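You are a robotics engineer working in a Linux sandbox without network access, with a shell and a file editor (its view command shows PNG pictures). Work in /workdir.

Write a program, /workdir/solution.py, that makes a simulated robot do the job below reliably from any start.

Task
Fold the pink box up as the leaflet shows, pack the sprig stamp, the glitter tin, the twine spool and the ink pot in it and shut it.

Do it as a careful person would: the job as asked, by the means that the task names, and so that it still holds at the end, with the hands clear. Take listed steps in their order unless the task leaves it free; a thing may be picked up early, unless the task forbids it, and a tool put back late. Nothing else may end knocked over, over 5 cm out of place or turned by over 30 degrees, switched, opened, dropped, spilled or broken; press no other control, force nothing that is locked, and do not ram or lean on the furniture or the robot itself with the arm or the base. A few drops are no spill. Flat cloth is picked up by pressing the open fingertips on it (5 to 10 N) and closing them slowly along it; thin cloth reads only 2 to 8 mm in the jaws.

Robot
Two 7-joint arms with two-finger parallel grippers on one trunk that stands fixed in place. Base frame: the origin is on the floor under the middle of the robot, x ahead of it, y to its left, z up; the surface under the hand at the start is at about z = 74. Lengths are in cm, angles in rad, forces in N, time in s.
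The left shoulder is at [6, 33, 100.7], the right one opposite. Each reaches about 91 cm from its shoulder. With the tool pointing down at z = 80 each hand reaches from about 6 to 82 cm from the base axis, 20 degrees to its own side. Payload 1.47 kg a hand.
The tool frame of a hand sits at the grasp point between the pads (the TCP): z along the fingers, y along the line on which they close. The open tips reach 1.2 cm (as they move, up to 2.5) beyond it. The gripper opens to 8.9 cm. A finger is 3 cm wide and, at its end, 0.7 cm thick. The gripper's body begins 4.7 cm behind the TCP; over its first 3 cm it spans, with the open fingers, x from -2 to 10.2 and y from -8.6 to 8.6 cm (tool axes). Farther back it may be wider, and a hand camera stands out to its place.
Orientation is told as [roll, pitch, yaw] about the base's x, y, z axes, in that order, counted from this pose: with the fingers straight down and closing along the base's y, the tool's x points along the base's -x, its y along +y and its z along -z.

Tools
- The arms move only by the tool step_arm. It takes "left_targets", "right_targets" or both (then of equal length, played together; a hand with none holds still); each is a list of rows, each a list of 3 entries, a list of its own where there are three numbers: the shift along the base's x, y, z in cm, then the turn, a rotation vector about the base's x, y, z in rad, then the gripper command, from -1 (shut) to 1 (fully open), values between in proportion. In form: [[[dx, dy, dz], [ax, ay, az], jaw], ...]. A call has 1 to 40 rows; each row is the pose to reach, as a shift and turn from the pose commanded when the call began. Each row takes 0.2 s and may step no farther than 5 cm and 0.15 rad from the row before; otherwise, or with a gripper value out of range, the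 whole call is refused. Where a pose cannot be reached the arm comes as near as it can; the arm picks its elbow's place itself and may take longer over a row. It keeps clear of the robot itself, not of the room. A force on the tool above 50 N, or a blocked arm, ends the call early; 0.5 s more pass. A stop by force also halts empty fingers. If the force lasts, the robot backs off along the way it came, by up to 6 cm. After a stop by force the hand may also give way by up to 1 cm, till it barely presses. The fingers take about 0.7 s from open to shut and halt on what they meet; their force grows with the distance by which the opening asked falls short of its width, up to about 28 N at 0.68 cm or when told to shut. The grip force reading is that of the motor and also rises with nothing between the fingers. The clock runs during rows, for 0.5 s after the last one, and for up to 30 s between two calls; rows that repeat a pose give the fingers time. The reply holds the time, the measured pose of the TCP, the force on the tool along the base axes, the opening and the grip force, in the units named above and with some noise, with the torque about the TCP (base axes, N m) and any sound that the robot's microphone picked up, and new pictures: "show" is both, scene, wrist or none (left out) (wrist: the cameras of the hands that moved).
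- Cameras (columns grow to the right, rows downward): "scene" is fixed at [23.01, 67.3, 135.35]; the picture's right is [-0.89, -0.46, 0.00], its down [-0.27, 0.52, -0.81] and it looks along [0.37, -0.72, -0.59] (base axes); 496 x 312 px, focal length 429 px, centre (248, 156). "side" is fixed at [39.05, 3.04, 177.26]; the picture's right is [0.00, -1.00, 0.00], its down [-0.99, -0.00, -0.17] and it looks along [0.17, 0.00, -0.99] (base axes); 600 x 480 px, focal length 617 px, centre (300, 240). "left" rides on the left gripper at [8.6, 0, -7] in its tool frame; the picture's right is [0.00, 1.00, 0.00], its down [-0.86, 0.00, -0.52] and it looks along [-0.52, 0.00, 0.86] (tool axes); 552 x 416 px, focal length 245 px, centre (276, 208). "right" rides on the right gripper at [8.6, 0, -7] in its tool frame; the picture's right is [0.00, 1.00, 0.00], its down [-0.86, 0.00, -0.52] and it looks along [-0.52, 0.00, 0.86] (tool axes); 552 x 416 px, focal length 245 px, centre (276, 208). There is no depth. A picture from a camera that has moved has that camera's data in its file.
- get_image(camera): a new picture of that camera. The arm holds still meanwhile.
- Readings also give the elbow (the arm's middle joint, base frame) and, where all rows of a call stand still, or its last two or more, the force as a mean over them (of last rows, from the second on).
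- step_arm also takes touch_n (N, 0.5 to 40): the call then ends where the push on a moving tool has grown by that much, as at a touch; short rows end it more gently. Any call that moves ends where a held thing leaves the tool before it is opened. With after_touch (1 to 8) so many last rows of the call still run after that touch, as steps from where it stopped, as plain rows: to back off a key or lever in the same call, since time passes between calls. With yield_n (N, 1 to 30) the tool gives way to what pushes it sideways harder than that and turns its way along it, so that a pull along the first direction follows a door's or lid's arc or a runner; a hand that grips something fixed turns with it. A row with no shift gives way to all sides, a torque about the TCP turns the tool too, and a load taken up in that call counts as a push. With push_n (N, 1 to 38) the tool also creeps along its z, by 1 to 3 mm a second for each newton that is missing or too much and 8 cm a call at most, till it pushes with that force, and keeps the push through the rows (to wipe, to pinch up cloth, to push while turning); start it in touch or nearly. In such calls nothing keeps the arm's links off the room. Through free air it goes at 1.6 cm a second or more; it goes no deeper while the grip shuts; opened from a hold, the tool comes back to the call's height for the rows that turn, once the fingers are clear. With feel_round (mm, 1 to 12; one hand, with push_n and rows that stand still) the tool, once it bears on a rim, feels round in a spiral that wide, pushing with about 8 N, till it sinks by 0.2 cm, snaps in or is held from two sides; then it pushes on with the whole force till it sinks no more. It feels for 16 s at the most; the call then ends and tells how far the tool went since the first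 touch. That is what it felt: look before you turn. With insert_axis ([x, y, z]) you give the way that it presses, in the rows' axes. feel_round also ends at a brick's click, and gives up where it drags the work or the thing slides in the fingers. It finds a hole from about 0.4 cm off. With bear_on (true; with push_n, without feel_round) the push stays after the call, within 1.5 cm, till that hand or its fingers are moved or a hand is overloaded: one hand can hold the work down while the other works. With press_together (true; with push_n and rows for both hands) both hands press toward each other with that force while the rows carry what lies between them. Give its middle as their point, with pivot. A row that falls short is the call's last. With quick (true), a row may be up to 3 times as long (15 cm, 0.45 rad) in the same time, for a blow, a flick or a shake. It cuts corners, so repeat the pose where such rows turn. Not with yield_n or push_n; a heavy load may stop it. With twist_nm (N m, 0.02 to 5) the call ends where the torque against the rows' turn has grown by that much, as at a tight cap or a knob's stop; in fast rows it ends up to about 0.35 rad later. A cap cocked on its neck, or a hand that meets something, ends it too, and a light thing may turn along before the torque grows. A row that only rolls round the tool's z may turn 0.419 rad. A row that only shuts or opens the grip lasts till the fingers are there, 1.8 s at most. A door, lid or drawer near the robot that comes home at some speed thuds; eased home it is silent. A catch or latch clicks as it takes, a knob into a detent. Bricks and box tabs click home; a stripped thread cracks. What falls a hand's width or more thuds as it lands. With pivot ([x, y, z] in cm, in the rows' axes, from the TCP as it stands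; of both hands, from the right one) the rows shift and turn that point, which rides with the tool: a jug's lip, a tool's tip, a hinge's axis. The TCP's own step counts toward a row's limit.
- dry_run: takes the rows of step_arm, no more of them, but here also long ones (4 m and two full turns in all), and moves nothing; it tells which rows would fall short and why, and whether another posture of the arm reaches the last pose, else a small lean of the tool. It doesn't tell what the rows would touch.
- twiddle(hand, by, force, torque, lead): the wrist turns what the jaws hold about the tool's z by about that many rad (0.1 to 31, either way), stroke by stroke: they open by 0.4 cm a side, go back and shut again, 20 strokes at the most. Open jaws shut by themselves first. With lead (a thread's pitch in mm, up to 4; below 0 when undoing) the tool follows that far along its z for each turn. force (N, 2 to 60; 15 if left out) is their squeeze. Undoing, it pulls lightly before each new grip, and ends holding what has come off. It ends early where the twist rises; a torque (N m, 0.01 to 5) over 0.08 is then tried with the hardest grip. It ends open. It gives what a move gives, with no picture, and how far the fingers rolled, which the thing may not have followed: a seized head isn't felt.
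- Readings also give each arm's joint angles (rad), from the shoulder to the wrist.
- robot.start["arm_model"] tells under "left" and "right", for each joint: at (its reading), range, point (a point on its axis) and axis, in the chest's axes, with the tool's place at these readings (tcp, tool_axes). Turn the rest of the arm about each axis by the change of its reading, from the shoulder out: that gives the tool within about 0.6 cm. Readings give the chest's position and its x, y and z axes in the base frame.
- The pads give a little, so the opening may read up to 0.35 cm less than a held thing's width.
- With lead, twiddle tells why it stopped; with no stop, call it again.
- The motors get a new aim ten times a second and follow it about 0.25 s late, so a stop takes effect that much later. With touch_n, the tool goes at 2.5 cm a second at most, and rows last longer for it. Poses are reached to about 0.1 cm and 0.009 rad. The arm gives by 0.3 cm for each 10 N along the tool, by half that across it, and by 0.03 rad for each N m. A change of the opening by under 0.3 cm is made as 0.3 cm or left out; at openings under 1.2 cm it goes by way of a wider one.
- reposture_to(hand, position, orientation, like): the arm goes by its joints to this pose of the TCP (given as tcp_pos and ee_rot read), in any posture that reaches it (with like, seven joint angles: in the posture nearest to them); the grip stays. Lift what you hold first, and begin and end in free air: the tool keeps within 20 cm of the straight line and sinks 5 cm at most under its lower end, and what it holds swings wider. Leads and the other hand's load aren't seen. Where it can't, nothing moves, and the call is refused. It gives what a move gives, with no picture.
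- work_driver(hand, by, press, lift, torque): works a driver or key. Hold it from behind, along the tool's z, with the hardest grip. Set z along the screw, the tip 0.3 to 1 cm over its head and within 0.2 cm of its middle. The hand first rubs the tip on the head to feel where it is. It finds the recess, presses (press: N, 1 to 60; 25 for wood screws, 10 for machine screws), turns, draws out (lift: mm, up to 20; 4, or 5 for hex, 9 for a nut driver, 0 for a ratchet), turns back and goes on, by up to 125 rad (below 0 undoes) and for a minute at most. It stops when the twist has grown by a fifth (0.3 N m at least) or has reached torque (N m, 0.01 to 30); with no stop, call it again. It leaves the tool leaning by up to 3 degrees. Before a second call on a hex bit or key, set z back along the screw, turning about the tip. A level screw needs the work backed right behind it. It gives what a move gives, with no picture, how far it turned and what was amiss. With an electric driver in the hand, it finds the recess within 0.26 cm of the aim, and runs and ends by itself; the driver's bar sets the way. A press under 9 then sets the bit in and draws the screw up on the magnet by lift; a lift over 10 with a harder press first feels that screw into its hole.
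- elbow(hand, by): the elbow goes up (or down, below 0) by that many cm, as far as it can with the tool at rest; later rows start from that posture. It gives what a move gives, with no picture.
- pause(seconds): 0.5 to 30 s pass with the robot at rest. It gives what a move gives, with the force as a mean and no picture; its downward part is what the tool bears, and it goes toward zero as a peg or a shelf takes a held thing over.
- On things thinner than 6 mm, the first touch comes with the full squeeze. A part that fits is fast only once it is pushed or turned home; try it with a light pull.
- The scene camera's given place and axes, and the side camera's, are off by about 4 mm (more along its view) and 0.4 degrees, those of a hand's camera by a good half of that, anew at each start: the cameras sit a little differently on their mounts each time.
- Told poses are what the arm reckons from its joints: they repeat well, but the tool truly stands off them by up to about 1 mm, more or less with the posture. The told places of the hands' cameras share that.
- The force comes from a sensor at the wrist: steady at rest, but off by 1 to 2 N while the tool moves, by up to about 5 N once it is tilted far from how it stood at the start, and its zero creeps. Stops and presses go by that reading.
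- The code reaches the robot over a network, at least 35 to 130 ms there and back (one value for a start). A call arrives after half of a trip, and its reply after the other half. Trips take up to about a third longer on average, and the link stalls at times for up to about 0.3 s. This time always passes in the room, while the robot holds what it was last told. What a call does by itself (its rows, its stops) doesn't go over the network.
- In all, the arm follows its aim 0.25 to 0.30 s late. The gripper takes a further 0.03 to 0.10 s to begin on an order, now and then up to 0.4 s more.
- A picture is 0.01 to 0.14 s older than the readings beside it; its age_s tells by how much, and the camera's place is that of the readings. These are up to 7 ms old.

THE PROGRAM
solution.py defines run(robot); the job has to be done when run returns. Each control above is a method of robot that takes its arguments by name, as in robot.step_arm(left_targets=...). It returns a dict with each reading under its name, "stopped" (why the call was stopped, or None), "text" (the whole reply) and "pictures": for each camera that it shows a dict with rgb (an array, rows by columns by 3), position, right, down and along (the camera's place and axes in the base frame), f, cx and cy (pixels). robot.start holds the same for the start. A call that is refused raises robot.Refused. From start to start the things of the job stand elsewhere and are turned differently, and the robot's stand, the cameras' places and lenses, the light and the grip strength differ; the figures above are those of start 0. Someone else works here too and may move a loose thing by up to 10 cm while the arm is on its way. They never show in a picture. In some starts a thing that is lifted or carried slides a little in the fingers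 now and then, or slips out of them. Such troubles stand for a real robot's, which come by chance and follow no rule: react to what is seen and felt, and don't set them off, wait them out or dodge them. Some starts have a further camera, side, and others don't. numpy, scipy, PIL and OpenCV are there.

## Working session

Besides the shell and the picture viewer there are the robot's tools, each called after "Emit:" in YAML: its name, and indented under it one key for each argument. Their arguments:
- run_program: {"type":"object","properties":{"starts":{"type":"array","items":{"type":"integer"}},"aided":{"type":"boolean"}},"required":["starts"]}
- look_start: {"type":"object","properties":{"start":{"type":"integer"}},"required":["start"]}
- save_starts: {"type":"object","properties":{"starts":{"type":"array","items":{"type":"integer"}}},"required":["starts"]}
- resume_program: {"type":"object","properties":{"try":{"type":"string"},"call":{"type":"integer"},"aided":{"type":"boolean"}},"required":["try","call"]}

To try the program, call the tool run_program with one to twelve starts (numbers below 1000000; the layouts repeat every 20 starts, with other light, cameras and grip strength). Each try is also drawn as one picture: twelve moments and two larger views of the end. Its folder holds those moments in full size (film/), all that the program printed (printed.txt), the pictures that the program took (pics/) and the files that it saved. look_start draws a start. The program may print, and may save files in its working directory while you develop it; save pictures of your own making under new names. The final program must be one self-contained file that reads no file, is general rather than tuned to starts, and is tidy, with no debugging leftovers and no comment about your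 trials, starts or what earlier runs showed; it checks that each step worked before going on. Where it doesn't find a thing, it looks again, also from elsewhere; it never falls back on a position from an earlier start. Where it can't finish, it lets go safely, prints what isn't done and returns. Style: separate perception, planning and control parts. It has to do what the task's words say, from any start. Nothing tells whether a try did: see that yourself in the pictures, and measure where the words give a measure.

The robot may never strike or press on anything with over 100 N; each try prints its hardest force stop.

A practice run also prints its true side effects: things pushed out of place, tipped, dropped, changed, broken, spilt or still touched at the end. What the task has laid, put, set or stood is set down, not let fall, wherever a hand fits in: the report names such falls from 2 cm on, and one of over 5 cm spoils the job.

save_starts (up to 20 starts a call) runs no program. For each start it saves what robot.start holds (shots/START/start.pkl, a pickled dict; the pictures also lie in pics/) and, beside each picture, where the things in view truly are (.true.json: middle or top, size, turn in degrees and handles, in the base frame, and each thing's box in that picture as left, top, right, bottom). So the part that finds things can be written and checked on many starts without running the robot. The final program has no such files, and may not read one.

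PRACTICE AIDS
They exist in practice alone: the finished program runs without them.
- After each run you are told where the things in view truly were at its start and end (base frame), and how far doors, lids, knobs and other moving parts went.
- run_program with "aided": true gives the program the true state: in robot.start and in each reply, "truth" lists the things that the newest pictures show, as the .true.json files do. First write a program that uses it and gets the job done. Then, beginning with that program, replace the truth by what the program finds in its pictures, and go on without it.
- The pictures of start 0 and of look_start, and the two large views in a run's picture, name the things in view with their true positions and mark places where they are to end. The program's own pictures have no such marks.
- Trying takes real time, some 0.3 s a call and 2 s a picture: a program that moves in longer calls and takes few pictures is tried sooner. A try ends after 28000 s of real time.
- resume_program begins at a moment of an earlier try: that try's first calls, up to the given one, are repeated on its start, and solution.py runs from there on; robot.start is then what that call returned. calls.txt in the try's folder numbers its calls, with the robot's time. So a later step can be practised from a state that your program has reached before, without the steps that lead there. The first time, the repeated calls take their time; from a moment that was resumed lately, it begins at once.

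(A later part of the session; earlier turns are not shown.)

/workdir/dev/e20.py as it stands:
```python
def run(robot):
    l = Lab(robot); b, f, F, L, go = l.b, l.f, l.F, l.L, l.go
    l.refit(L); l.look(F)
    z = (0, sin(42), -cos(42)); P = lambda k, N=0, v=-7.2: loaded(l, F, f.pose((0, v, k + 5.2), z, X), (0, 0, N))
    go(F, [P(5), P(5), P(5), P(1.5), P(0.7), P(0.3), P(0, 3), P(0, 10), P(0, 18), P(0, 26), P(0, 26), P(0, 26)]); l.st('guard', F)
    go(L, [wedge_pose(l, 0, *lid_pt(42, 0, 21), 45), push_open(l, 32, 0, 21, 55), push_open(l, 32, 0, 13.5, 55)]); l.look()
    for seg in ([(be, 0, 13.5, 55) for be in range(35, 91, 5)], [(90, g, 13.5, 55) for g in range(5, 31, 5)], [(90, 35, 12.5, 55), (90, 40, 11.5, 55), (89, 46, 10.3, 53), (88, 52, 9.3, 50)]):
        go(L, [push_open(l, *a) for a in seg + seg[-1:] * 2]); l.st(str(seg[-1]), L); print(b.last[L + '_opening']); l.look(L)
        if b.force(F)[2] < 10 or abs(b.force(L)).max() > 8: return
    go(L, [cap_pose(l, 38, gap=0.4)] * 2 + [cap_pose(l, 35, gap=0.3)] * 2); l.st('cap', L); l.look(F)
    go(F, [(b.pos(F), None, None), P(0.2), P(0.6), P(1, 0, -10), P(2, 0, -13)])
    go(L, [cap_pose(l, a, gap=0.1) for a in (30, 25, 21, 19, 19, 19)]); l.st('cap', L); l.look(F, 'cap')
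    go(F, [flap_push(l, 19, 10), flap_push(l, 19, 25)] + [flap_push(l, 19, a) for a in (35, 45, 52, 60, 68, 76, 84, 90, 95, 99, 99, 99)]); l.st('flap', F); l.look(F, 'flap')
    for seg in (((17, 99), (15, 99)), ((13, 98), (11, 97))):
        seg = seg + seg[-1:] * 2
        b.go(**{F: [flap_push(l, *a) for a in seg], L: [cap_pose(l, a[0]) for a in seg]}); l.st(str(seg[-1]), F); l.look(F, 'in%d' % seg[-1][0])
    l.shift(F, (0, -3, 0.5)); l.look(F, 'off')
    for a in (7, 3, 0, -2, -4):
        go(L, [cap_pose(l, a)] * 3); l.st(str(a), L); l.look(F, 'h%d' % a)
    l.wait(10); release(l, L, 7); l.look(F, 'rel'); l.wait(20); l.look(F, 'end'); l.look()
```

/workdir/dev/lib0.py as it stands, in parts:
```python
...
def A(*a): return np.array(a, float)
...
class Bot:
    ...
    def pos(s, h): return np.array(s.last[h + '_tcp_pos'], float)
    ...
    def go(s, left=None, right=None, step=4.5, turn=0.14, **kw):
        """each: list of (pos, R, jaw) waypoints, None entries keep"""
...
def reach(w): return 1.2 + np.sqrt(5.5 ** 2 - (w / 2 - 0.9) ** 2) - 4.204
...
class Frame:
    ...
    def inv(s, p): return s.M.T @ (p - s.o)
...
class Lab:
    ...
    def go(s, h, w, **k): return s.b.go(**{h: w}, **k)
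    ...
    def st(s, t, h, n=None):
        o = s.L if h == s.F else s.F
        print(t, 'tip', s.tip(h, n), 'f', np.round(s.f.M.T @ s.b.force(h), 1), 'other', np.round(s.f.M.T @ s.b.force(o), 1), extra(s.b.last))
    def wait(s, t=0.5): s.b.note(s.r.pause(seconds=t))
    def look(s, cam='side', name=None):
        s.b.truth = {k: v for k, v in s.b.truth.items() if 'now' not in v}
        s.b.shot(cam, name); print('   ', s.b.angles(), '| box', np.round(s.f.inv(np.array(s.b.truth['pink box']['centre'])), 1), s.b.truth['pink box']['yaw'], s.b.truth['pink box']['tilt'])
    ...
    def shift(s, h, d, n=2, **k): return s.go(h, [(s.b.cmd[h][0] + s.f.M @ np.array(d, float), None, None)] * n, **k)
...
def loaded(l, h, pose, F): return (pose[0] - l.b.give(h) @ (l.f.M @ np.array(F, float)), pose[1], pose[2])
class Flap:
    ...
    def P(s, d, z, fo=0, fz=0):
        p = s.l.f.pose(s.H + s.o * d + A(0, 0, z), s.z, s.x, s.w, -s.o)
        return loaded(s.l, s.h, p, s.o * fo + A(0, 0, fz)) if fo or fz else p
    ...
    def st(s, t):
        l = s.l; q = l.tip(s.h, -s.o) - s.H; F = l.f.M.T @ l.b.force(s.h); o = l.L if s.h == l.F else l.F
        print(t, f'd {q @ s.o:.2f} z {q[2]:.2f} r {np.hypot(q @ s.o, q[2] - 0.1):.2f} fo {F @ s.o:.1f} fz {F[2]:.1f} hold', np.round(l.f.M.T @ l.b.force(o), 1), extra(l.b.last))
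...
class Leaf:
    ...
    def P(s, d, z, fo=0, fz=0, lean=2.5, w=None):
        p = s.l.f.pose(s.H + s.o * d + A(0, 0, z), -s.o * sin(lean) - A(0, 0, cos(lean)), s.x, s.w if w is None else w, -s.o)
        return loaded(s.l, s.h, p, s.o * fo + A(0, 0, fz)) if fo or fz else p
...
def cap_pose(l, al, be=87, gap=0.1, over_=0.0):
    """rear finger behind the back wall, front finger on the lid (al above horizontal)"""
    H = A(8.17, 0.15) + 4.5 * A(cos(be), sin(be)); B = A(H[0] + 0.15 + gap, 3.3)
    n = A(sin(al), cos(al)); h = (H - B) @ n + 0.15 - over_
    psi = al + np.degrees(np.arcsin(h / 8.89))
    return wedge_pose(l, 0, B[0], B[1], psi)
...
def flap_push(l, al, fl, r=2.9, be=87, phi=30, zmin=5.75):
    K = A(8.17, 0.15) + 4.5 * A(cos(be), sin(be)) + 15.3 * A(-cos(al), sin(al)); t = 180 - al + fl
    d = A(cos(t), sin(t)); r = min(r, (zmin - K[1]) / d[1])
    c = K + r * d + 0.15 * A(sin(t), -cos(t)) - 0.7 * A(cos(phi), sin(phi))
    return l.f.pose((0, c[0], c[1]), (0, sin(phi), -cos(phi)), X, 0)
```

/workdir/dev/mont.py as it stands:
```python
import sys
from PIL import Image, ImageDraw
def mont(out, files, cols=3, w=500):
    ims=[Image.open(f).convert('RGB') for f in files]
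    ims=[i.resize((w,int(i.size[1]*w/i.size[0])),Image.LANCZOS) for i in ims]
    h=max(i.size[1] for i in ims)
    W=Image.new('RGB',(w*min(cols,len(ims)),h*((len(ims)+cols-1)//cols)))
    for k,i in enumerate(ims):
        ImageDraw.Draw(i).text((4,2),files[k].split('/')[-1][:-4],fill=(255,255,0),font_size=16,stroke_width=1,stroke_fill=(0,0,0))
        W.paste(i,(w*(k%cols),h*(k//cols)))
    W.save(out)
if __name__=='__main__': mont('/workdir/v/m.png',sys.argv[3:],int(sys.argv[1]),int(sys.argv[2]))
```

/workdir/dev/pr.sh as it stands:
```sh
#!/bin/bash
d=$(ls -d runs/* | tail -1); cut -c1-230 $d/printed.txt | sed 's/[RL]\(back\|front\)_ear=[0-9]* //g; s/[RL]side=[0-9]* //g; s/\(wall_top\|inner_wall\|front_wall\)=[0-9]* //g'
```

```bash
cd /workdir && bash dev/pr.sh | head -30; cd runs/046_start1 && python3 ../../dev/mont.py 3 420 cap.png flap.png in15.png in11.png off.png h0.png; ls ../../v/m.png v 2>/dev/null
```

```text
    lid_flap=45 Rlid_wing=91 Llid_wing=89 | box [ 0.  -0.   0.1] 176.0 0
    lid_flap=45 Rlid_wing=91 Llid_wing=89 | box [ 0.  -0.   0.1] 176.0 0
guard tip [-0.03 -7.22  5.  ] f [ 3.3  1.5 19. ] other [-0.6  0.2  0.2] 
    lid_flap=45 Rlid_wing=91 Llid_wing=89 | box [ 0.  -0.   0.2] 176.0 0
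(90, 0, 13.5, 55) tip [ 0.03 11.29 14.56] f [-0.5  0.6  0.7] other [ 2.  -0.4 20. ] 
8.83
    lid=6 lid_flap=45 Llid_wing=89 Rlid_wing=91 | box [ 0.  -0.   0.3] 176.0 1
(90, 30, 13.5, 55) tip [-0.04  4.25 12.83] f [-0.   1.1  1. ] other [ 1.8 -0.6 20.1] 
8.87
    lid=28 lid_flap=45 Rlid_wing=91 Llid_wing=89 back_wall=91 | box [-0.1 -0.   0.3] 176.0 1
(88, 52, 9.3, 50) tip [0.01 4.12 7.62] f [-0.5  1.5  7.1] other [ 2.1  0.3 19.5] 
8.72
    lid=48 back_wall=91 lid_flap=45 Llid_wing=89 | box [-0.1 -0.   0.1] 176.0 0
cap tip [0.04 5.65 6.34] f [0.  1.6 1.2] other [ 1.8 -0.1 19.8] 
    lid=52 back_wall=91 lid_flap=45 Llid_wing=89 | box [-0.1 -0.   0.2] 176.0 0
cap tip [0.03 4.78 5.44] f [-0.5  0.2  1.5] other [-0.5 -1.2  1.1] 
    back_wall=90 lid=66 lid_flap=42 Llid_wing=89 Rlid_wing=91 | box [-0.1 -0.8  0.1] 176.0 0
  stopped: stopped in row 5 (left hand): the force on the tool passed its limit at 63 N (the readings are from after the stop); the commanded pose is now the measured one
flap tip [ 1.56 -1.66  6.28] f [-0.7 -4.5  0. ] other [-0.6  3.5  4. ] stops so far: 1, the hardest at 63 N | stopped in row 5 (left hand): the force on the tool passed its limit at 63 N (the readings are from after the stop); the
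    lid_flap=135 lid=66 back_wall=83 Llid_wing=89 | box [1.3 1.8 0.1] 176.0 0
  short right [50.85 -0.64 80.93] [49.62  1.6  80.2 ] stops so far: 1, the hardest at 63 N
(15, 99) tip [ 0.01 -7.32  5.49] f [-0.5 -2.1  1.2] other [-0.4  1.   1. ] stops so far: 1, the hardest at 63 N
    lid_flap=75 back_wall=90 lid=66 Rlid_wing=90 | box [1.4 0.8 0.1] 177.0 0
(11, 97) tip [-0.15 -7.6   5.14] f [-2.7 -5.3 -4.6] other [ 2.7  5.3 15.5] stops so far: 1, the hardest at 63 N
    lid_flap=87 lid=65 back_wall=90 Llid_wing=89 | box [0.5 0.1 0.1] 174.0 0
    lid_flap=48 lid=73 back_wall=90 Llid_wing=89 | box [0.1 0.1 0.1] 174.0 0
7 tip [0.11 4.32 5.03] f [-1.5  4.5  9.1] other [-0.5 -5.7 -1.7] stops so far: 1, the hardest at 63 N
    lid_flap=41 lid=75 back_wall=90 Llid_wing=89 | box [0.1 0.1 0.1] 174.0 0
3 tip [0.11 4.48 4.72] f [-2.1  8.  10.2] other [-1.1 -9.9 -1.3] stops so far: 1, the hardest at 63 N
    lid=83 lid_flap=20 back_wall=86 Llid_wing=89 | box [0.1 0.1 0.1] 174.0 0
../../v/m.png
```

```bash
cd /workdir && sed -i 's/r = min(r, (zmin - K\[1\]) \/ d\[1\])/r = min(r, (zmin - K[1]) \/ min(d[1], -0.01))/' dev/lib0.py && python3 - <<'E'
import re
s=open('dev/e20.py').read()
s=s.replace(", [(90, 35, 12.5, 55), (90, 40, 11.5, 55), (89, 46, 10.3, 53), (88, 52, 9.3, 50)]):","):")
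s=s.replace("go(L, [cap_pose(l, 38, gap=0.4)] * 2 +","go(L, [cap_pose(l, 48, gap=1.2), cap_pose(l, 40, gap=0.6), cap_pose(l, 38, gap=0.4)] +")
s=s.replace("[flap_push(l, 19, 10), flap_push(l, 19, 25)]","[flap_push(l, 19, -20, 7), flap_push(l, 19, -20), flap_push(l, 19, 5), flap_push(l, 19, 25)]")
open('dev/e20.py','w').write(s)
exec(open('dev/lib0.py').read())
class l: f=Frame((50,0,74),np.pi)
for a in [(19,-20,7),(19,-20),(19,5),(19,45),(19,90),(19,99),(15,99),(11,97)]:
    p=flap_push(l,*a); print(a,l.f.inv(p[0]+p[1][:,2]*reach(0)))
E
cat dev/lib0.py dev/e20.py > solution.py
```

```text
(19, -20, 7) [ -0.   -12.01  13.8 ]
(19, -20) [-0.   -8.83 11.22]
(19, 5) [-0.   -9.44 10.12]
(19, 45) [-0.   -9.34  8.14]
(19, 90) [-0.   -7.75  6.58]
(19, 99) [-0.   -7.32  6.45]
(15, 99) [-0.   -7.43  5.42]
(11, 97) [-0.   -7.5   5.41]
```

Emit:
resume_program:
  try: "044_start1"
  call: 249
  aided: true

```text
start 1: the program ran to its end; ended at 558 s after 38 calls; force stops 0; side effects: kit box lid is still touched; picture: runs/047_start1/film.png
truly, at the start (base frame, cm): pink box middle [50.2, 6.5, 74.1], turned 174.0 degrees; sprig stamp middle [46.7, -33.4, 75.1], turned 28.0 degrees; pink box inside top [50.2, 6.4, 74.3], turned 174.0 degrees; glitter tin middle [70.8, 35.1, 75.0], turned -50.0 degrees; twine spool middle [65.7, -11.8, 75.0], turned -30.0 degrees; ink pot middle [83.6, 27.0, 75.0], turned -155.0 degrees; pink box left lid wing middle [57.9, -15.0, 74.1], turned to 0.0 degrees (shut 90.0, open 0.0); pink box lid flap middle [47.1, -23.1, 74.1], turned to 0.0 degrees (shut 90.0, open 0.0); pink box lid middle [48.1, -13.7, 74.1], turned to 0.0 degrees (shut 90.0, open 0.0); pink box right front ear middle [40.5, 18.3, 74.1],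 turned to -0.0 degrees (shut 90.0, open 0.0); pink box inner wall middle [51.9, 22.0, 74.1], turned to 0.0 degrees (shut 90.0, open 0.0); pink box left back ear middle [60.0, -4.9, 74.1], turned to 0.0 degrees (shut 90.0, open 0.0); pink box wall top middle [51.6, 19.5, 74.1], turned to -0.0 degrees (shut 90.0, open 0.0); pink box front wall middle [51.3, 16.9, 74.1], turned to -0.0 degrees (shut 90.0, open 0.0); pink box back wall middle [49.1, -3.8, 74.1], turned to -0.0 degrees (shut 90.0, open 0.0); pink box right lid wing middle [38.2, -12.9, 74.1], turned to 0.0 degrees (shut 90.0, open 0.0)
truly, at the end (base frame, cm): pink box middle [49.8, 6.7, 74.1], turned 176.0 degrees; sprig stamp middle [46.7, -33.3, 75.1], turned 29.0 degrees; glitter tin middle [70.8, 35.1, 75.0], turned -50.0 degrees; twine spool middle [65.7, -11.8, 75.0], turned -30.0 degrees; ink pot middle [83.6, 27.0, 75.0], turned -155.0 degrees; pink box lid middle [49.8, 6.3, 79.1], turned to 86.3 degrees (shut 90.0, open 0.0); pink box lid flap middle [50.5, 15.4, 78.6], turned to 32.0 degrees (shut 90.0, open 0.0); pink box wall top middle [50.4, 14.6, 78.7], turned to 86.4 degrees (shut 90.0, open 0.0); pink box back wall middle [49.2, -1.4, 76.4], turned to 90.5 degrees (shut 90.0, open 0.0); pink box front wall middle [50.4, 14.9, 76.4], turned to 89.4 degrees (shut 90.0, open 0.0); pink box right back ear middle [43.1, -0.6, 76.4], turned to 90.1 degrees (shut 90.0, open 0.0); pink box right front ear middle [44.6, 15.0, 76.5], turned to 89.6 degrees (shut 90.0, open 0.0); pink box right lid wing middle [41.7, 7.2, 77.4], turned to 90.7 degrees (shut 90.0, open 0.0); pink box left side middle [58.5, 6.1, 76.4], turned to 88.9 degrees (shut 90.0, open 0.0); pink box right side middle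 [41.2, 7.3, 76.4], turned to 88.9 degrees (shut 90.0, open 0.0); box leaflet middle [84.0, -1.4, 87.3], turned -91.0 degrees
truly, parts that move: pink box left lid wing turns from 90 (shut) to 0 (open) degrees: 0 at the start, 0 to 89.4 on the way, 89.4 at the end; pink box lid flap turns from 90 (shut) to 0 (open) degrees: 0 at the start, 0 to 71.2 on the way, 32 at the end; pink box lid turns from 90 (shut) to 0 (open) degrees: 0 at the start, 0 to 88 on the way, 86.3 at the end; pink box right front ear turns from 90 (shut) to 0 (open) degrees: -0 at the start, -0 to 89.6 on the way, 89.6 at the end; pink box inner wall turns from 90 (shut) to 0 (open) degrees: 0 at the start, 0 to 92.7 on the way, 92.6 at the end; pink box left back ear turns from 90 (shut) to 0 (open) degrees: 0 at the start, 0 to 90.1 on the way, 90.1 at the end; pink box wall top turns from 90 (shut) to 0 (open) degrees: -0 at the start, -0 to 86.5 on the way, 86.4 at the end; pink box front wall turns from 90 (shut) to 0 (open) degrees: -0 at the start, -0 to 89.4 on the way, 89.4 at the end
86 back_wall=88 front_wall=89 inner_wall=93 Lback_ear=90 Rback_ear=90 Rfront_ear=90 Llid_wing=89 | box [-0.2  0.6  0.1] 175.0 0
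(15, 99) tip [ 0.08 -7.7   5.58] f [-0.1 -5.6  3.8] other [-0.   3.8 -0.1] 
    lid_flap=65 wall_top=86 lid=83 back_wall=87 front_wall=89 inner_wall=93 Lback_ear=90 Rback_ear=90 Rfront_ear=90 Llid_wing=89 | box [-0.2  0.6  0.1] 175.0 0
(11, 97) tip [ 0.06 -7.75  5.48] f [-0.5 -6.   4.4] other [-1.   4.3 -0.1] 
    lid_flap=63 wall_top=86 lid=83 back_wall=87 front_wall=89 inner_wall=93 Lback_ear=90 Rback_ear=90 Rfront_ear=90 Llid_wing=89 | box [-0.1  0.6  0.1] 175.0 0
    lid=81 lid_flap=46 back_wall=88 wall_top=86 front_wall=89 inner_wall=93 Lback_ear=90 Rback_ear=90 Rfront_ear=90 Llid_wing=89 | box [-0.2  0.2  0.1] 176.0 0
7 tip [0.03 4.44 4.63] f [-0.4  0.2  0.6] other [-0.2 -1.2  1.2] 
    lid=83 lid_flap=45 back_wall=90 wall_top=86 front_wall=89 inner_wall=93 Lback_ear=90 Rback_ear=90 Rfront_ear=90 Llid_wing=89 | box [-0.2  0.2  0.1] 176.0 0
3 tip [0.03 4.33 4.34] f [-0.6 -0.1  1.8] other [-0.4 -1.3  1.2] 
    lid=86 lid_flap=40 back_wall=90 wall_top=86 front_wall=89 inner_wall=93 Lback_ear=90 Rback_ear=90 Rfront_ear=90 Llid_wing=89 | box [-0.2  0.1  0.1] 176.0 0
0 tip [0.04 4.21 4.39] f [-1.2 -0.3  5.1] other [-0.3 -1.2  1.1] 
    lid=86 lid_flap=31 back_wall=90 wall_top=86 front_wall=89 inner_wall=93 Lback_ear=90 Rback_ear=90 Rfront_ear=90 Llid_wing=89 | box [-0.2  0.1  0.1] 176.0 0
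-2 tip [0.04 4.14 4.46] f [-1.  -0.8  6.4] other [-0.1 -1.1  1.3] 
    lid=87 lid_flap=28 back_wall=90 wall_top=86 front_wall=89 inner_wall=93 Lback_ear=90 Rback_ear=90 Rfront_ear=90 Llid_wing=89 | box [-0.2  0.1  0.1] 176.0 0
-4 tip [0.04 4.   4.45] f [-0.  -1.7  7.8] other [-0.3 -1.2  1.2] 
    lid=88 lid_flap=22 wall_top=86 back_wall=90 front_wall=89 inner_wall=93 Lback_ear=90 Rback_ear=90 Rfront_ear=90 Llid_wing=89 | box [-0.2  0.1  0.1] 176.0 0
  stopped: stopped in row 3 (right hand): the held thing left the tool; the commanded pose is now the measured one
    lid=86 lid_flap=31 wall_top=86 back_wall=90 front_wall=89 inner_wall=93 Lback_ear=90 Rback_ear=90 Rfront_ear=90 Llid_wing=89 | box [-0.2  0.1  0.1] 176.0 0
    lid=86 lid_flap=32 wall_top=86 back_wall=90 front_wall=89 inner_wall=93 Lback_ear=90 Rback_ear=90 Rfront_ear=90 Llid_wing=89 | box [-0.2 -0.   0.1] 176.0 0
    lid=86 lid_flap=32 wall_top=86 back_wall=90 front_wall=89 inner_wall=93 Lback_ear=90 Rback_ear=90 Rfront_ear=90 Llid_wing=89 Rlid_wing=91 | box [-0.2 -0.   0.1] 176.0 0
```

```bash
cd /workdir && bash dev/pr.sh | sed 's/[RL]lid_wing=[0-9]* //g'| head -20; python3 dev/mont.py 3 420 runs/047_start1/{cap,flap,in15,in11,off,h0}.png
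```

```text
    lid_flap=45 | box [ 0.  -0.   0.1] 176.0 0
    lid_flap=45 | box [ 0.  -0.   0.1] 176.0 0
guard tip [-0.03 -7.22  5.  ] f [ 3.3  1.5 19. ] other [-0.6  0.2  0.2] 
    lid_flap=45 | box [ 0.  -0.   0.2] 176.0 0
(90, 0, 13.5, 55) tip [ 0.03 11.29 14.56] f [-0.5  0.6  0.7] other [ 2.  -0.4 20. ] 
8.83
    lid=6 lid_flap=45 | box [ 0.  -0.   0.3] 176.0 1
(90, 30, 13.5, 55) tip [-0.04  4.25 12.83] f [-0.   1.1  1. ] other [ 1.8 -0.6 20.1] 
8.87
    lid=28 lid_flap=45 back_wall=91 | box [-0.1 -0.   0.3] 176.0 1
cap tip [0.03 5.61 6.33] f [-0.3  1.9  1.1] other [ 1.7 -0.7 19.9] 
    back_wall=91 lid=52 lid_flap=45 | box [-0.1 -0.   0.2] 176.0 1
cap tip [0.02 4.76 5.52] f [-0.4  0.1  1.7] other [-0.5 -1.2  1. ] 
    back_wall=90 lid=65 lid_flap=45 | box [-0.1 -1.3  0.1] 176.0 0
flap tip [ 0.03 -7.5   6.44] f [-0.7 -4.7  2.2] other [-0.7  3.7  0. ] 
    lid_flap=71 lid=79 back_wall=88 | box [-0.2  0.6  0.1] 175.0 0
(15, 99) tip [ 0.08 -7.7   5.58] f [-0.1 -5.6  3.8] other [-0.   3.8 -0.1] 
    lid_flap=65 lid=83 back_wall=87 | box [-0.2  0.6  0.1] 175.0 0
(11, 97) tip [ 0.06 -7.75  5.48] f [-0.5 -6.   4.4] other [-1.   4.3 -0.1] 
    lid_flap=63 lid=83 back_wall=87 | box [-0.1  0.6  0.1] 175.0 0
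```

View /workdir/v/m.png

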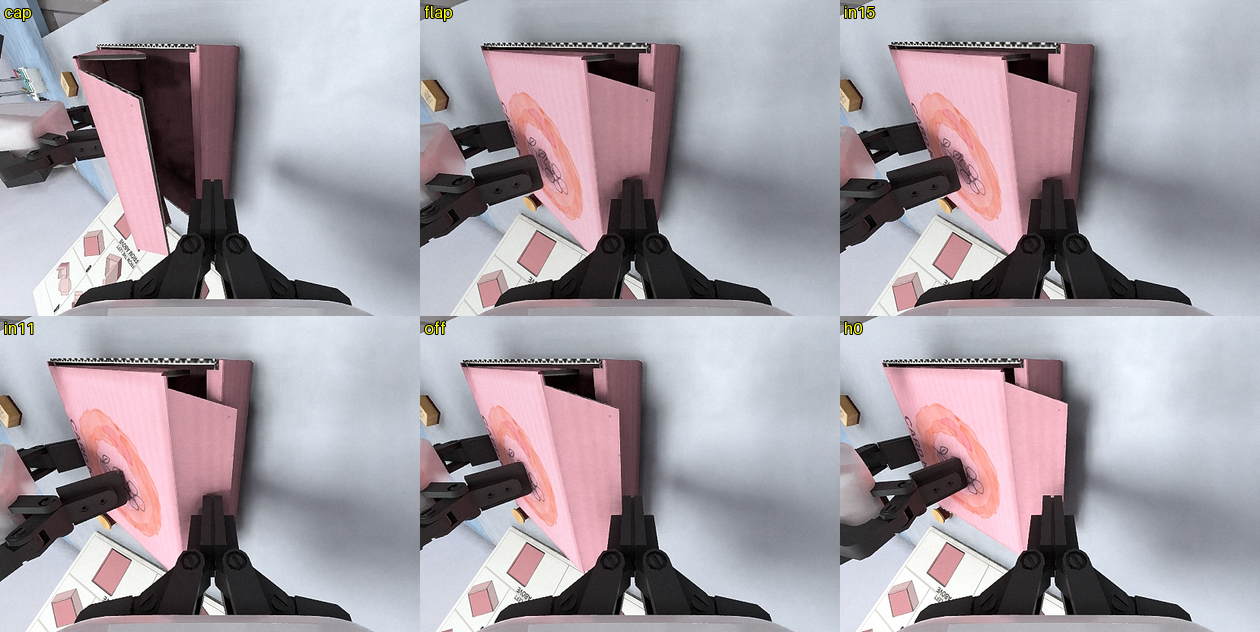

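```bash
cd /workdir && python3 - <<'E'
s=open('dev/e20.py').read()
i=s.index("    go(L, [cap_pose(l, 48")
s=s[:i]+'''    C = lambda a, gap=0.0, N=0: loaded(l, L, cap_pose(l, a, 90, gap, 0.25), (0, N, 0))
    go(L, [C(48, 1.4), C(40, 0.8), C(38, 0.5)] + [C(35, 0.3)] * 2); l.st('cap', L); l.look(F)
    go(F, [(b.pos(F), None, None), P(0.2), P(0.6), P(0.6, 0, -10), P(-2.5, 0, -11.5)])
    go(L, [C(a) for a in (30, 25, 21, 19, 19, 19)]); l.st('cap', L); l.look(F, 'cap')
    go(F, [P(-2.5, 0, v) for v in (-10.5, -9.5, -9, -8.7, -8.5, -8.5, -8.5)]); l.st('seat', F); l.look(F, 'seat')
    W = lambda al, fl, r=None, phi=25: flap_push(l, al, fl, r or np.interp(fl, (45, 99), (3.5, 2.8)), 89, phi)
    go(F, [P(-2.5, 0, -11), W(19, 35, 8), W(19, 0, 6), W(19, 15), W(19, 30), W(19, 30)]); l.look(F, 'pre')
    for seg in ((38, 45, 52, 60), (68, 76), (84, 90), (95, 100, 104)):
        go(F, [W(19, a) for a in seg + seg[-1:] * 2]); l.st('flap %d' % seg[-1], F); l.look(F, 'flap%d' % seg[-1])
    if b.truth['pink box lid flap']['now'] < 90: return
    for seg in (((17, 103, 2.8, 28), (15, 102, 2.8, 31)), ((13, 101, 2.8, 34), (11, 100, 2.8, 34))):
        seg = seg + seg[-1:] * 2
        b.go(**{F: [W(*a) for a in seg], L: [C(a[0]) for a in seg]}); l.st(str(seg[-1]), F); l.look(F, 'in%d' % seg[-1][0])
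    l.shift(F, (0, -3, 0.5)); l.look(F, 'off')
    for a in (7, 3, 0, -2, -4):
        go(L, [C(a)] * 3); l.st(str(a), L); l.look(F, 'h%d' % a)
    l.wait(10); l.shift(L, (0, 0.5, 0.3)); l.shift(L, (0, 0, 5));  l.shift(L, (0, 0, 5)); l.look(F, 'rel'); l.wait(20); l.look(F, 'end'); l.look()
'''
open('dev/e20.py','w').write(s)
E
cat dev/lib0.py dev/e20.py > solution.py
```

```text
(no output)
```

Emit:
resume_program:
  try: "044_start1"
  call: 249
  aided: true

```text
start 1: the program ran to its end; ended at 521 s after 26 calls; force stops 0; side effects: kit box back is still touched; kit box lid is still touched; kit box flap is still touched; picture: runs/048_start1/film.png
truly, at the start (base frame, cm): pink box middle [50.2, 6.5, 74.1], turned 174.0 degrees; sprig stamp middle [46.7, -33.4, 75.1], turned 28.0 degrees; pink box inside top [50.2, 6.4, 74.3], turned 174.0 degrees; glitter tin middle [70.8, 35.1, 75.0], turned -50.0 degrees; twine spool middle [65.7, -11.8, 75.0], turned -30.0 degrees; ink pot middle [83.6, 27.0, 75.0], turned -155.0 degrees; pink box left lid wing middle [57.9, -15.0, 74.1], turned to 0.0 degrees (shut 90.0, open 0.0); pink box lid flap middle [47.1, -23.1, 74.1], turned to 0.0 degrees (shut 90.0, open 0.0); pink box lid middle [48.1, -13.7, 74.1], turned to 0.0 degrees (shut 90.0, open 0.0); pink box right front ear middle [40.5, 18.3, 74.1], turned to -0.0 degrees (shut 90.0, open 0.0); pink box inner wall middle [51.9, 22.0, 74.1], turned to 0.0 degrees (shut 90.0, open 0.0); pink box left back ear middle [60.0, -4.9, 74.1], turned to 0.0 degrees (shut 90.0, open 0.0); pink box wall top middle [51.6, 19.5, 74.1], turned to -0.0 degrees (shut 90.0, open 0.0); pink box front wall middle [51.3, 16.9, 74.1], turned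 to -0.0 degrees (shut 90.0, open 0.0); pink box back wall middle [49.1, -3.8, 74.1], turned to -0.0 degrees (shut 90.0, open 0.0); pink box right lid wing middle [38.2, -12.9, 74.1], turned to 0.0 degrees (shut 90.0, open 0.0)
truly, at the end (base frame, cm): pink box middle [50.0, 6.5, 74.1], turned 176.0 degrees; sprig stamp middle [46.7, -33.3, 75.1], turned 29.0 degrees; pink box inside top [50.0, 6.3, 74.3], turned 176.0 degrees; glitter tin middle [70.8, 35.1, 75.0], turned -50.0 degrees; twine spool middle [65.7, -11.8, 75.0], turned -30.0 degrees; ink pot middle [83.6, 27.0, 75.0], turned -155.0 degrees; pink box lid flap middle [50.5, 13.3, 81.7], turned to 87.2 degrees (shut 90.0, open 0.0); pink box lid middle [49.9, 5.4, 81.0], turned to 75.3 degrees (shut 90.0, open 0.0); pink box wall top middle [50.6, 14.3, 78.7], turned to 86.4 degrees (shut 90.0, open 0.0); pink box back wall middle [49.4, -1.8, 76.4], turned to 86.7 degrees (shut 90.0, open 0.0); pink box front wall middle [50.6, 14.7, 76.4], turned to 89.4 degrees (shut 90.0, open 0.0); pink box inner wall middle [50.6, 14.0, 76.5], turned to 92.7 degrees (shut 90.0, open 0.0); pink box left back ear middle [55.6, -1.7, 76.4], turned to 90.1 degrees (shut 90.0, open 0.0); pink box right back ear middle [43.3, -0.8, 76.4], turned to 90.1 degrees (shut 90.0, open 0.0); pink box right front ear middle [44.8, 14.8, 76.5], turned to 89.6 degrees (shut 90.0, open 0.0); pink box left lid wing middle [58.2, 5.6, 79.5], turned to 89.4 degrees (shut 90.0, open 0.0)
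truly, parts that move: pink box left lid wing turns from 90 (shut) to 0 (open) degrees: 0 at the start, 0 to 89.4 on the way, 89.4 at the end; pink box lid flap turns from 90 (shut) to 0 (open) degrees: 0 at the start, 0 to 87.2 on the way, 87.2 at the end; pink box lid turns from 90 (shut) to 0 (open) degrees: 0 at the start, 0 to 75.3 on the way, 75.3 at the end; pink box right front ear turns from 90 (shut) to 0 (open) degrees: -0 at the start, -0 to 89.6 on the way, 89.6 at the end; pink box inner wall turns from 90 (shut) to 0 (open) degrees: 0 at the start, 0 to 92.7 on the way, 92.7 at the end; pink box left back ear turns from 90 (shut) to 0 (open) degrees: 0 at the start, 0 to 90.1 on the way, 90.1 at the end; pink box wall top turns from 90 (shut) to 0 (open) degrees: -0 at the start, -0 to 86.6 on the way, 86.4 at the end; pink box front wall turns from 90 (shut) to 0 (open) degrees: -0 at the start, -0 to 89.4 on the way, 89.4 at the end
 0
guard tip [-0.03 -7.22  5.  ] f [ 3.3  1.5 19. ] other [-0.6  0.2  0.2] 
    wall_top=86 front_wall=89 inner_wall=93 Rfront_ear=90 lid_flap=45 Rside=89 Lside=89 Rlid_wing=91 Llid_wing=89 | box [ 0.  -0.   0.2] 176.0 0
(90, 0, 13.5, 55) tip [ 0.03 11.29 14.56] f [-0.5  0.6  0.7] other [ 2.  -0.4 20. ] 
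8.83
    wall_top=86 front_wall=89 inner_wall=93 lid=6 Rfront_ear=90 lid_flap=45 Llid_wing=89 Rlid_wing=91 Rside=89 Lside=89 | box [ 0.  -0.   0.3] 176.0 1
(90, 30, 13.5, 55) tip [-0.04  4.25 12.83] f [-0.   1.1  1. ] other [ 1.8 -0.6 20.1] 
8.87
    lid=28 wall_top=86 front_wall=89 inner_wall=93 Rfront_ear=90 lid_flap=45 Rlid_wing=91 Llid_wing=89 back_wall=91 Lback_ear=90 | box [-0.1 -0.   0.3] 176.0 1
cap tip [-0.02  5.27  6.31] f [-0.4  2.1  2.4] other [ 1.6  0.5 19.3] 
    wall_top=86 front_wall=89 inner_wall=93 lid=53 back_wall=91 Rfront_ear=90 lid_flap=43 Lback_ear=90 Rback_ear=90 Llid_wing=89 | box [-0.1 -0.   0.2] 176.0 0
cap tip [-0.01  4.39  5.37] f [-0.7  0.6  1.3] other [-0.4 -1.1  1. ] 
    wall_top=87 front_wall=89 back_wall=90 inner_wall=92 lid=67 lid_flap=36 Rfront_ear=90 Lback_ear=90 Rback_ear=90 Llid_wing=89 | box [-0.  -1.4  0.1] 176.0 0
seat tip [ 0.   -8.57  2.76] f [-0.1 -3.6  1.1] other [-0.6  2.3  0.7] 
    wall_top=86 front_wall=89 inner_wall=93 lid=72 lid_flap=36 back_wall=90 Rfront_ear=90 Lback_ear=90 Rback_ear=90 Llid_wing=89 | box [-0.1  0.3  0.2] 176.0 0
    lid_flap=36 lid=71 back_wall=90 wall_top=86 Lback_ear=90 Rback_ear=90 front_wall=89 inner_wall=93 Llid_wing=89 Rlid_wing=91 | box [-0.1  0.1  0.1] 176.0 0
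flap 60 tip [ 0.03 -9.49  7.33] f [-0.3 -1.8  1.7] other [-0.6  0.9 -0.1] 
    lid_flap=52 lid=72 back_wall=90 wall_top=86 front_wall=89 inner_wall=93 Lback_ear=90 Rback_ear=90 Llid_wing=89 Rlid_wing=91 | box [-0.1  0.2  0.2] 176.0 0
flap 76 tip [ 0.05 -8.76  6.88] f [-0.3 -3.2  2.1] other [-0.5  2.2 -0.2] 
    lid_flap=66 lid=72 wall_top=86 back_wall=90 front_wall=89 inner_wall=93 Lback_ear=90 Rback_ear=90 Rfront_ear=90 Llid_wing=89 | box [-0.1  0.2  0.2] 176.0 0
flap 90 tip [ 0.03 -8.09  6.65] f [ 0.1 -4.4  1.4] other [-0.9  3.3  0.2] 
    lid_flap=80 lid=72 wall_top=86 back_wall=90 front_wall=89 inner_wall=93 Lback_ear=90 Rback_ear=90 Rfront_ear=90 Llid_wing=89 | box [0.  0.2 0.2] 176.0 0
flap 104 tip [ 0.07 -7.57  6.56] f [-0.1 -7.1  1.4] other [-0.8  6.   0.8] 
    lid_flap=87 lid=75 wall_top=86 back_wall=87 front_wall=89 inner_wall=93 Lback_ear=90 Rback_ear=90 Rfront_ear=90 Llid_wing=89 | box [0.  0.2 0.1] 176.0 0
```

```bash
cd /workdir && python3 - <<'E'
s=open('dev/e20.py').read()
i=s.index("    go(L, [C(48, 1.4)")
s=s[:i]+'''    go(L, [C(48, 1.4), C(43, 0.8), C(43, 0.8)]); l.st('cap', L); l.look(F)
    go(F, [(b.pos(F), None, None), P(0.2), P(0.5), P(0.4, 0, -8.6), P(-1.0, 0, -9.3), P(-2.5, 0, -9.3)])
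    go(L, [C(a) for a in (35, 30, 25, 21, 19, 19, 19)]); l.st('cap', L); l.look(F, 'cap')
    go(F, [P(-2.5, 0, v) for v in (-9, -8.7, -8.5, -8.5, -8.5)]); l.st('seat', F); l.look(F, 'seat')
    W = lambda al, fl, r=None, phi=25, N=0: loaded(l, F, flap_push(l, al, fl, r or np.interp(fl, (45, 99), (3.5, 2.8)), 88, phi), (0, -N, 0))
    go(F, [P(-2.5, 0, -11), W(19, 35, 8), W(19, 0, 6), W(19, 15), W(19, 30), W(19, 30)]); l.look(F, 'pre')
    for seg in ((38, 45, 52, 60, 68, 76, 84, 90), (95, 100), (104,), (108,)):
        seg = seg + seg[-1:] * 2; n = lambda a: np.interp(a, (45, 100), (0, 8))
        b.go(**{F: [W(19, a, N=n(a)) for a in seg], L: [C(19, N=n(a) * 0.8) for a in seg]}); l.st('flap %d' % seg[-1], F); l.look(F, 'flap%d' % seg[-1])
        if b.truth['pink box lid flap']['now'] >= 96: break
    a = seg[-1]
    if b.truth['pink box lid flap']['now'] < 92: return
    for seg in (((17, a, 2.8, 28), (15, a, 2.8, 31)), ((13, a - 1, 2.8, 34), (11, a - 2, 2.8, 34))):
        seg = seg + seg[-1:] * 2
        b.go(**{F: [W(*a, N=9) for a in seg], L: [C(a[0], N=7) for a in seg]}); l.st(str(seg[-1]), F); l.look(F, 'in%d' % seg[-1][0])
    b.go(**{F: [(b.cmd[F][0] + f.M @ A(0, -1.5, 0.2), None, None), (b.cmd[F][0] + f.M @ A(0, -4, 0.5), None, None)], L: [C(11)] * 2}); l.look(F, 'off')
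    for a in (7, 3, 0, -2, -4):
        go(L, [C(a)] * 3); l.st(str(a), L); l.look(F, 'h%d' % a)
    l.wait(10); l.shift(L, (0, 0.5, 0.3)); l.shift(L, (0, 0, 5));  l.shift(L, (0, 0, 5)); l.look(F, 'rel'); l.wait(20); l.look(F, 'end'); l.look()
'''
open('dev/e20.py','w').write(s)
E
cat dev/lib0.py dev/e20.py > solution.py
```

```text
(no output)
```

Emit:
resume_program:
  try: "044_start1"
  call: 249
  aided: true

```text
start 1: the program ran to its end; ended at 567 s after 46 calls; force stops 0; side effects: none; picture: runs/049_start1/film.png
truly, at the start (base frame, cm): pink box middle [50.2, 6.5, 74.1], turned 174.0 degrees; sprig stamp middle [46.7, -33.4, 75.1], turned 28.0 degrees; pink box inside top [50.2, 6.4, 74.3], turned 174.0 degrees; glitter tin middle [70.8, 35.1, 75.0], turned -50.0 degrees; twine spool middle [65.7, -11.8, 75.0], turned -30.0 degrees; ink pot middle [83.6, 27.0, 75.0], turned -155.0 degrees; pink box left lid wing middle [57.9, -15.0, 74.1], turned to 0.0 degrees (shut 90.0, open 0.0); pink box lid flap middle [47.1, -23.1, 74.1], turned to 0.0 degrees (shut 90.0, open 0.0); pink box lid middle [48.1, -13.7, 74.1], turned to 0.0 degrees (shut 90.0, open 0.0); pink box right front ear middle [40.5, 18.3, 74.1], turned to -0.0 degrees (shut 90.0, open 0.0); pink box inner wall middle [51.9, 22.0, 74.1], turned to 0.0 degrees (shut 90.0, open 0.0); pink box left back ear middle [60.0, -4.9, 74.1], turned to 0.0 degrees (shut 90.0, open 0.0); pink box wall top middle [51.6, 19.5, 74.1], turned to -0.0 degrees (shut 90.0, open 0.0); pink box front wall middle [51.3, 16.9, 74.1], turned to -0.0 degrees (shut 90.0, open 0.0); pink box back wall middle [49.1, -3.8, 74.1], turned to -0.0 degrees (shut 90.0, open 0.0); pink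 box right lid wing middle [38.2, -12.9, 74.1], turned to 0.0 degrees (shut 90.0, open 0.0)
truly, at the end (base frame, cm): pink box middle [49.8, 6.8, 74.1], turned 176.0 degrees; sprig stamp middle [46.8, -33.4, 75.1], turned 30.0 degrees; pink box inside top [49.7, 6.6, 74.3], turned 176.0 degrees; glitter tin middle [70.8, 35.1, 75.0], turned -50.0 degrees; twine spool middle [65.7, -11.8, 75.0], turned -30.0 degrees; ink pot middle [83.6, 27.0, 75.0], turned -155.0 degrees; pink box wall top middle [50.3, 14.7, 78.7], turned to 86.4 degrees (shut 90.0, open 0.0); pink box front wall middle [50.4, 15.0, 76.4], turned to 89.4 degrees (shut 90.0, open 0.0); pink box inner wall middle [50.3, 14.3, 76.5], turned to 92.7 degrees (shut 90.0, open 0.0); pink box lid flap middle [50.3, 13.8, 76.2], turned to 84.5 degrees (shut 90.0, open 0.0); pink box right front ear middle [44.5, 15.1, 76.4], turned to 89.6 degrees (shut 90.0, open 0.0); pink box lid middle [49.7, 6.1, 78.3], turned to 95.1 degrees (shut 90.0, open 0.0); pink box back wall middle [49.1, -1.4, 76.4], turned to 87.4 degrees (shut 90.0, open 0.0); pink box right back ear middle [43.1, -0.5, 76.4], turned to 89.6 degrees (shut 90.0, open 0.0); pink box left lid wing middle [57.9, 5.7, 76.6], turned to 88.8 degrees (shut 90.0, open 0.0); pink box right lid wing middle [41.5, 6.9, 76.6], turned to 90.0 degrees (shut 90.0, open 0.0)
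truly, parts that move: pink box left lid wing turns from 90 (shut) to 0 (open) degrees: 0 at the start, 0 to 89.4 on the way, 88.8 at the end; pink box lid flap turns from 90 (shut) to 0 (open) degrees: 0 at the start, 0 to 123.5 on the way, 84.5 at the end; pink box lid turns from 90 (shut) to 0 (open) degrees: 0 at the start, 0 to 95.1 on the way, 95.1 at the end; pink box right front ear turns from 90 (shut) to 0 (open) degrees: -0 at the start, -0 to 89.6 on the way, 89.6 at the end; pink box inner wall turns from 90 (shut) to 0 (open) degrees: 0 at the start, 0 to 92.7 on the way, 92.7 at the end; pink box left back ear turns from 90 (shut) to 0 (open) degrees: 0 at the start, 0 to 91 on the way, 89.6 at the end; pink box wall top turns from 90 (shut) to 0 (open) degrees: -0 at the start, -0 to 86.5 on the way, 86.4 at the end; pink box front wall turns from 90 (shut) to 0 (open) degrees: -0 at the start, -0 to 89.4 on the way, 89.4 at the end
 tip [-0.1  -7.21  6.65] f [-0.2 -8.   0.7] other [-0.5  6.8  0.6] 
    lid_flap=110 lid=77 wall_top=86 back_wall=85 inner_wall=93 front_wall=89 Lback_ear=89 Rback_ear=89 Rfront_ear=90 Llid_wing=89 | box [-0.2 -0.2  0.2] 175.0 0
(15, 100, 2.8, 31) tip [-0.17 -7.13  5.6 ] f [-0.2 -7.4  1. ] other [-0.6  6.4  0. ] 
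    lid_flap=117 wall_top=86 lid=80 back_wall=86 inner_wall=93 front_wall=89 Lback_ear=89 Rfront_ear=90 Rback_ear=89 Llid_wing=89 | box [-0.3 -0.2  0.2] 175.0 0
(11, 98, 2.8, 34) tip [-0.24 -7.12  5.34] f [ 0.3 -5.5 -1.6] other [-1.8  5.4  4.8] 
    lid_flap=124 wall_top=86 lid=81 inner_wall=93 front_wall=89 back_wall=86 Rfront_ear=90 Lback_ear=89 Rback_ear=89 Llid_wing=89 | box [-0.3 -0.5  0.1] 176.0 0
    lid=83 back_wall=86 wall_top=86 lid_flap=91 front_wall=89 inner_wall=93 Lback_ear=89 Rback_ear=89 Rfront_ear=90 Llid_wing=89 | box [-0.2 -0.5  0.1] 176.0 0
7 tip [-0.02  4.02  4.51] f [-0.1 -0.8  1.9] other [-0.2 -1.2  1.4] 
    lid=87 back_wall=87 wall_top=86 lid_flap=90 front_wall=89 inner_wall=93 Lback_ear=89 Rback_ear=89 Rfront_ear=90 Llid_wing=89 | box [-0.2 -0.5  0.1] 176.0 0
3 tip [-0.02  4.03  4.2 ] f [-0.8  0.5  0.9] other [-0.1 -1.4  1.6] 
    lid=91 back_wall=87 wall_top=86 front_wall=89 lid_flap=88 inner_wall=93 Lback_ear=89 Rback_ear=89 Rfront_ear=90 Llid_wing=89 | box [-0.3 -0.5  0.1] 176.0 0
0 tip [0.   3.92 4.09] f [-0.8 -0.   2.4] other [-0.2 -1.3  1.5] 
    lid=92 back_wall=88 wall_top=86 front_wall=89 inner_wall=93 lid_flap=87 Lback_ear=90 Rback_ear=90 Rfront_ear=90 Llid_wing=89 | box [-0.2 -0.6  0.1] 176.0 0
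-2 tip [0.03 3.91 3.95] f [-0.3 -0.7  2.3] other [-0.3 -1.4  1.4] 
    lid=94 back_wall=88 wall_top=86 front_wall=89 inner_wall=93 Lback_ear=91 lid_flap=86 Rback_ear=91 Rfront_ear=90 Llid_wing=89 | box [-0.2 -0.6  0.1] 176.0 0
-4 tip [0.01 3.83 4.01] f [-1.  -0.7  4.3] other [-0.4 -1.4  1.4] 
    lid=95 back_wall=88 wall_top=86 front_wall=89 inner_wall=93 Lback_ear=90 lid_flap=85 Rback_ear=90 Rfront_ear=90 Llid_wing=89 | box [-0.2 -0.5  0.1] 176.0 0
    wall_top=86 front_wall=89 inner_wall=93 lid_flap=84 Rfront_ear=90 lid=95 back_wall=87 Lback_ear=90 Rback_ear=90 Llid_wing=89 | box [-0.2 -0.1  0.1] 176.0 0
    wall_top=86 front_wall=89 inner_wall=93 lid_flap=84 Rfront_ear=90 lid=95 back_wall=87 Lback_ear=90 Rback_ear=90 Llid_wing=89 | box [-0.2 -0.1  0.1] 176.0 0
    wall_top=86 front_wall=89 inner_wall=93 lid_flap=84 Rfront_ear=90 lid=95 back_wall=87 Lback_ear=90 Rback_ear=90 Llid_wing=89 | box [-0.2 -0.1  0.1] 176.0 0
```

```bash
cd /workdir && bash dev/pr.sh | sed 's/[RL]lid_wing=[0-9]* //g' | tail -n +10
```

```text
    lid=28 lid_flap=45 back_wall=91 | box [ 0.  -0.   0.2] 176.0 1
cap tip [0.   6.   6.52] f [-1.1  2.   0.8] other [ 0.6 -1.1 20.3] 
    back_wall=91 lid=47 lid_flap=45 | box [ 0.  -0.   0.2] 176.0 1
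cap tip [-0.    4.42  5.37] f [-1.   0.9  0.9] other [-0.4 -2.2  1.6] 
    lid=70 back_wall=91 lid_flap=45 | box [-0.1 -0.5  0.1] 176.0 0
seat tip [-0.08 -8.55  2.75] f [-0.4 -3.9  1.3] other [-0.1  2.3  0.7] 
    lid=72 lid_flap=45 back_wall=90 | box [-0.2  0.3  0.2] 175.0 0
    lid_flap=45 lid=71 back_wall=90 | box [-0.2  0.1  0.1] 175.0 0
flap 90 tip [-0.13 -7.74  6.71] f [-0.  -6.9  1.1] other [-0.5  6.1  0. ] 
    lid_flap=86 lid=77 back_wall=85 | box [-0.2 -0.1  0.2] 176.0 0
flap 100 tip [-0.1  -7.21  6.65] f [-0.2 -8.   0.7] other [-0.5  6.8  0.6] 
    lid_flap=110 lid=77 back_wall=85 | box [-0.2 -0.2  0.2] 175.0 0
(15, 100, 2.8, 31) tip [-0.17 -7.13  5.6 ] f [-0.2 -7.4  1. ] other [-0.6  6.4  0. ] 
    lid_flap=117 lid=80 back_wall=86 | box [-0.3 -0.2  0.2] 175.0 0
(11, 98, 2.8, 34) tip [-0.24 -7.12  5.34] f [ 0.3 -5.5 -1.6] other [-1.8  5.4  4.8] 
    lid_flap=124 lid=81 back_wall=86 | box [-0.3 -0.5  0.1] 176.0 0
    lid=83 back_wall=86 lid_flap=91 | box [-0.2 -0.5  0.1] 176.0 0
7 tip [-0.02  4.02  4.51] f [-0.1 -0.8  1.9] other [-0.2 -1.2  1.4] 
    lid=87 back_wall=87 lid_flap=90 | box [-0.2 -0.5  0.1] 176.0 0
3 tip [-0.02  4.03  4.2 ] f [-0.8  0.5  0.9] other [-0.1 -1.4  1.6] 
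    lid=91 back_wall=87 lid_flap=88 | box [-0.3 -0.5  0.1] 176.0 0
0 tip [0.   3.92 4.09] f [-0.8 -0.   2.4] other [-0.2 -1.3  1.5] 
    lid=92 back_wall=88 lid_flap=87 | box [-0.2 -0.6  0.1] 176.0 0
-2 tip [0.03 3.91 3.95] f [-0.3 -0.7  2.3] other [-0.3 -1.4  1.4] 
    lid=94 back_wall=88 lid_flap=86 | box [-0.2 -0.6  0.1] 176.0 0
-4 tip [0.01 3.83 4.01] f [-1.  -0.7  4.3] other [-0.4 -1.4  1.4] 
    lid=95 back_wall=88 lid_flap=85 | box [-0.2 -0.5  0.1] 176.0 0
    lid_flap=84 lid=95 back_wall=87 | box [-0.2 -0.1  0.1] 176.0 0
    lid_flap=84 lid=95 back_wall=87 | box [-0.2 -0.1  0.1] 176.0 0
    lid_flap=84 lid=95 back_wall=87 | box [-0.2 -0.1  0.1] 176.0 0
```

```bash
cd /workdir
python3 dev/mont.py 3 420 runs/049_start1/{flap90,flap100,in15,in11,off,end}.png
```

```text
(no output)
```

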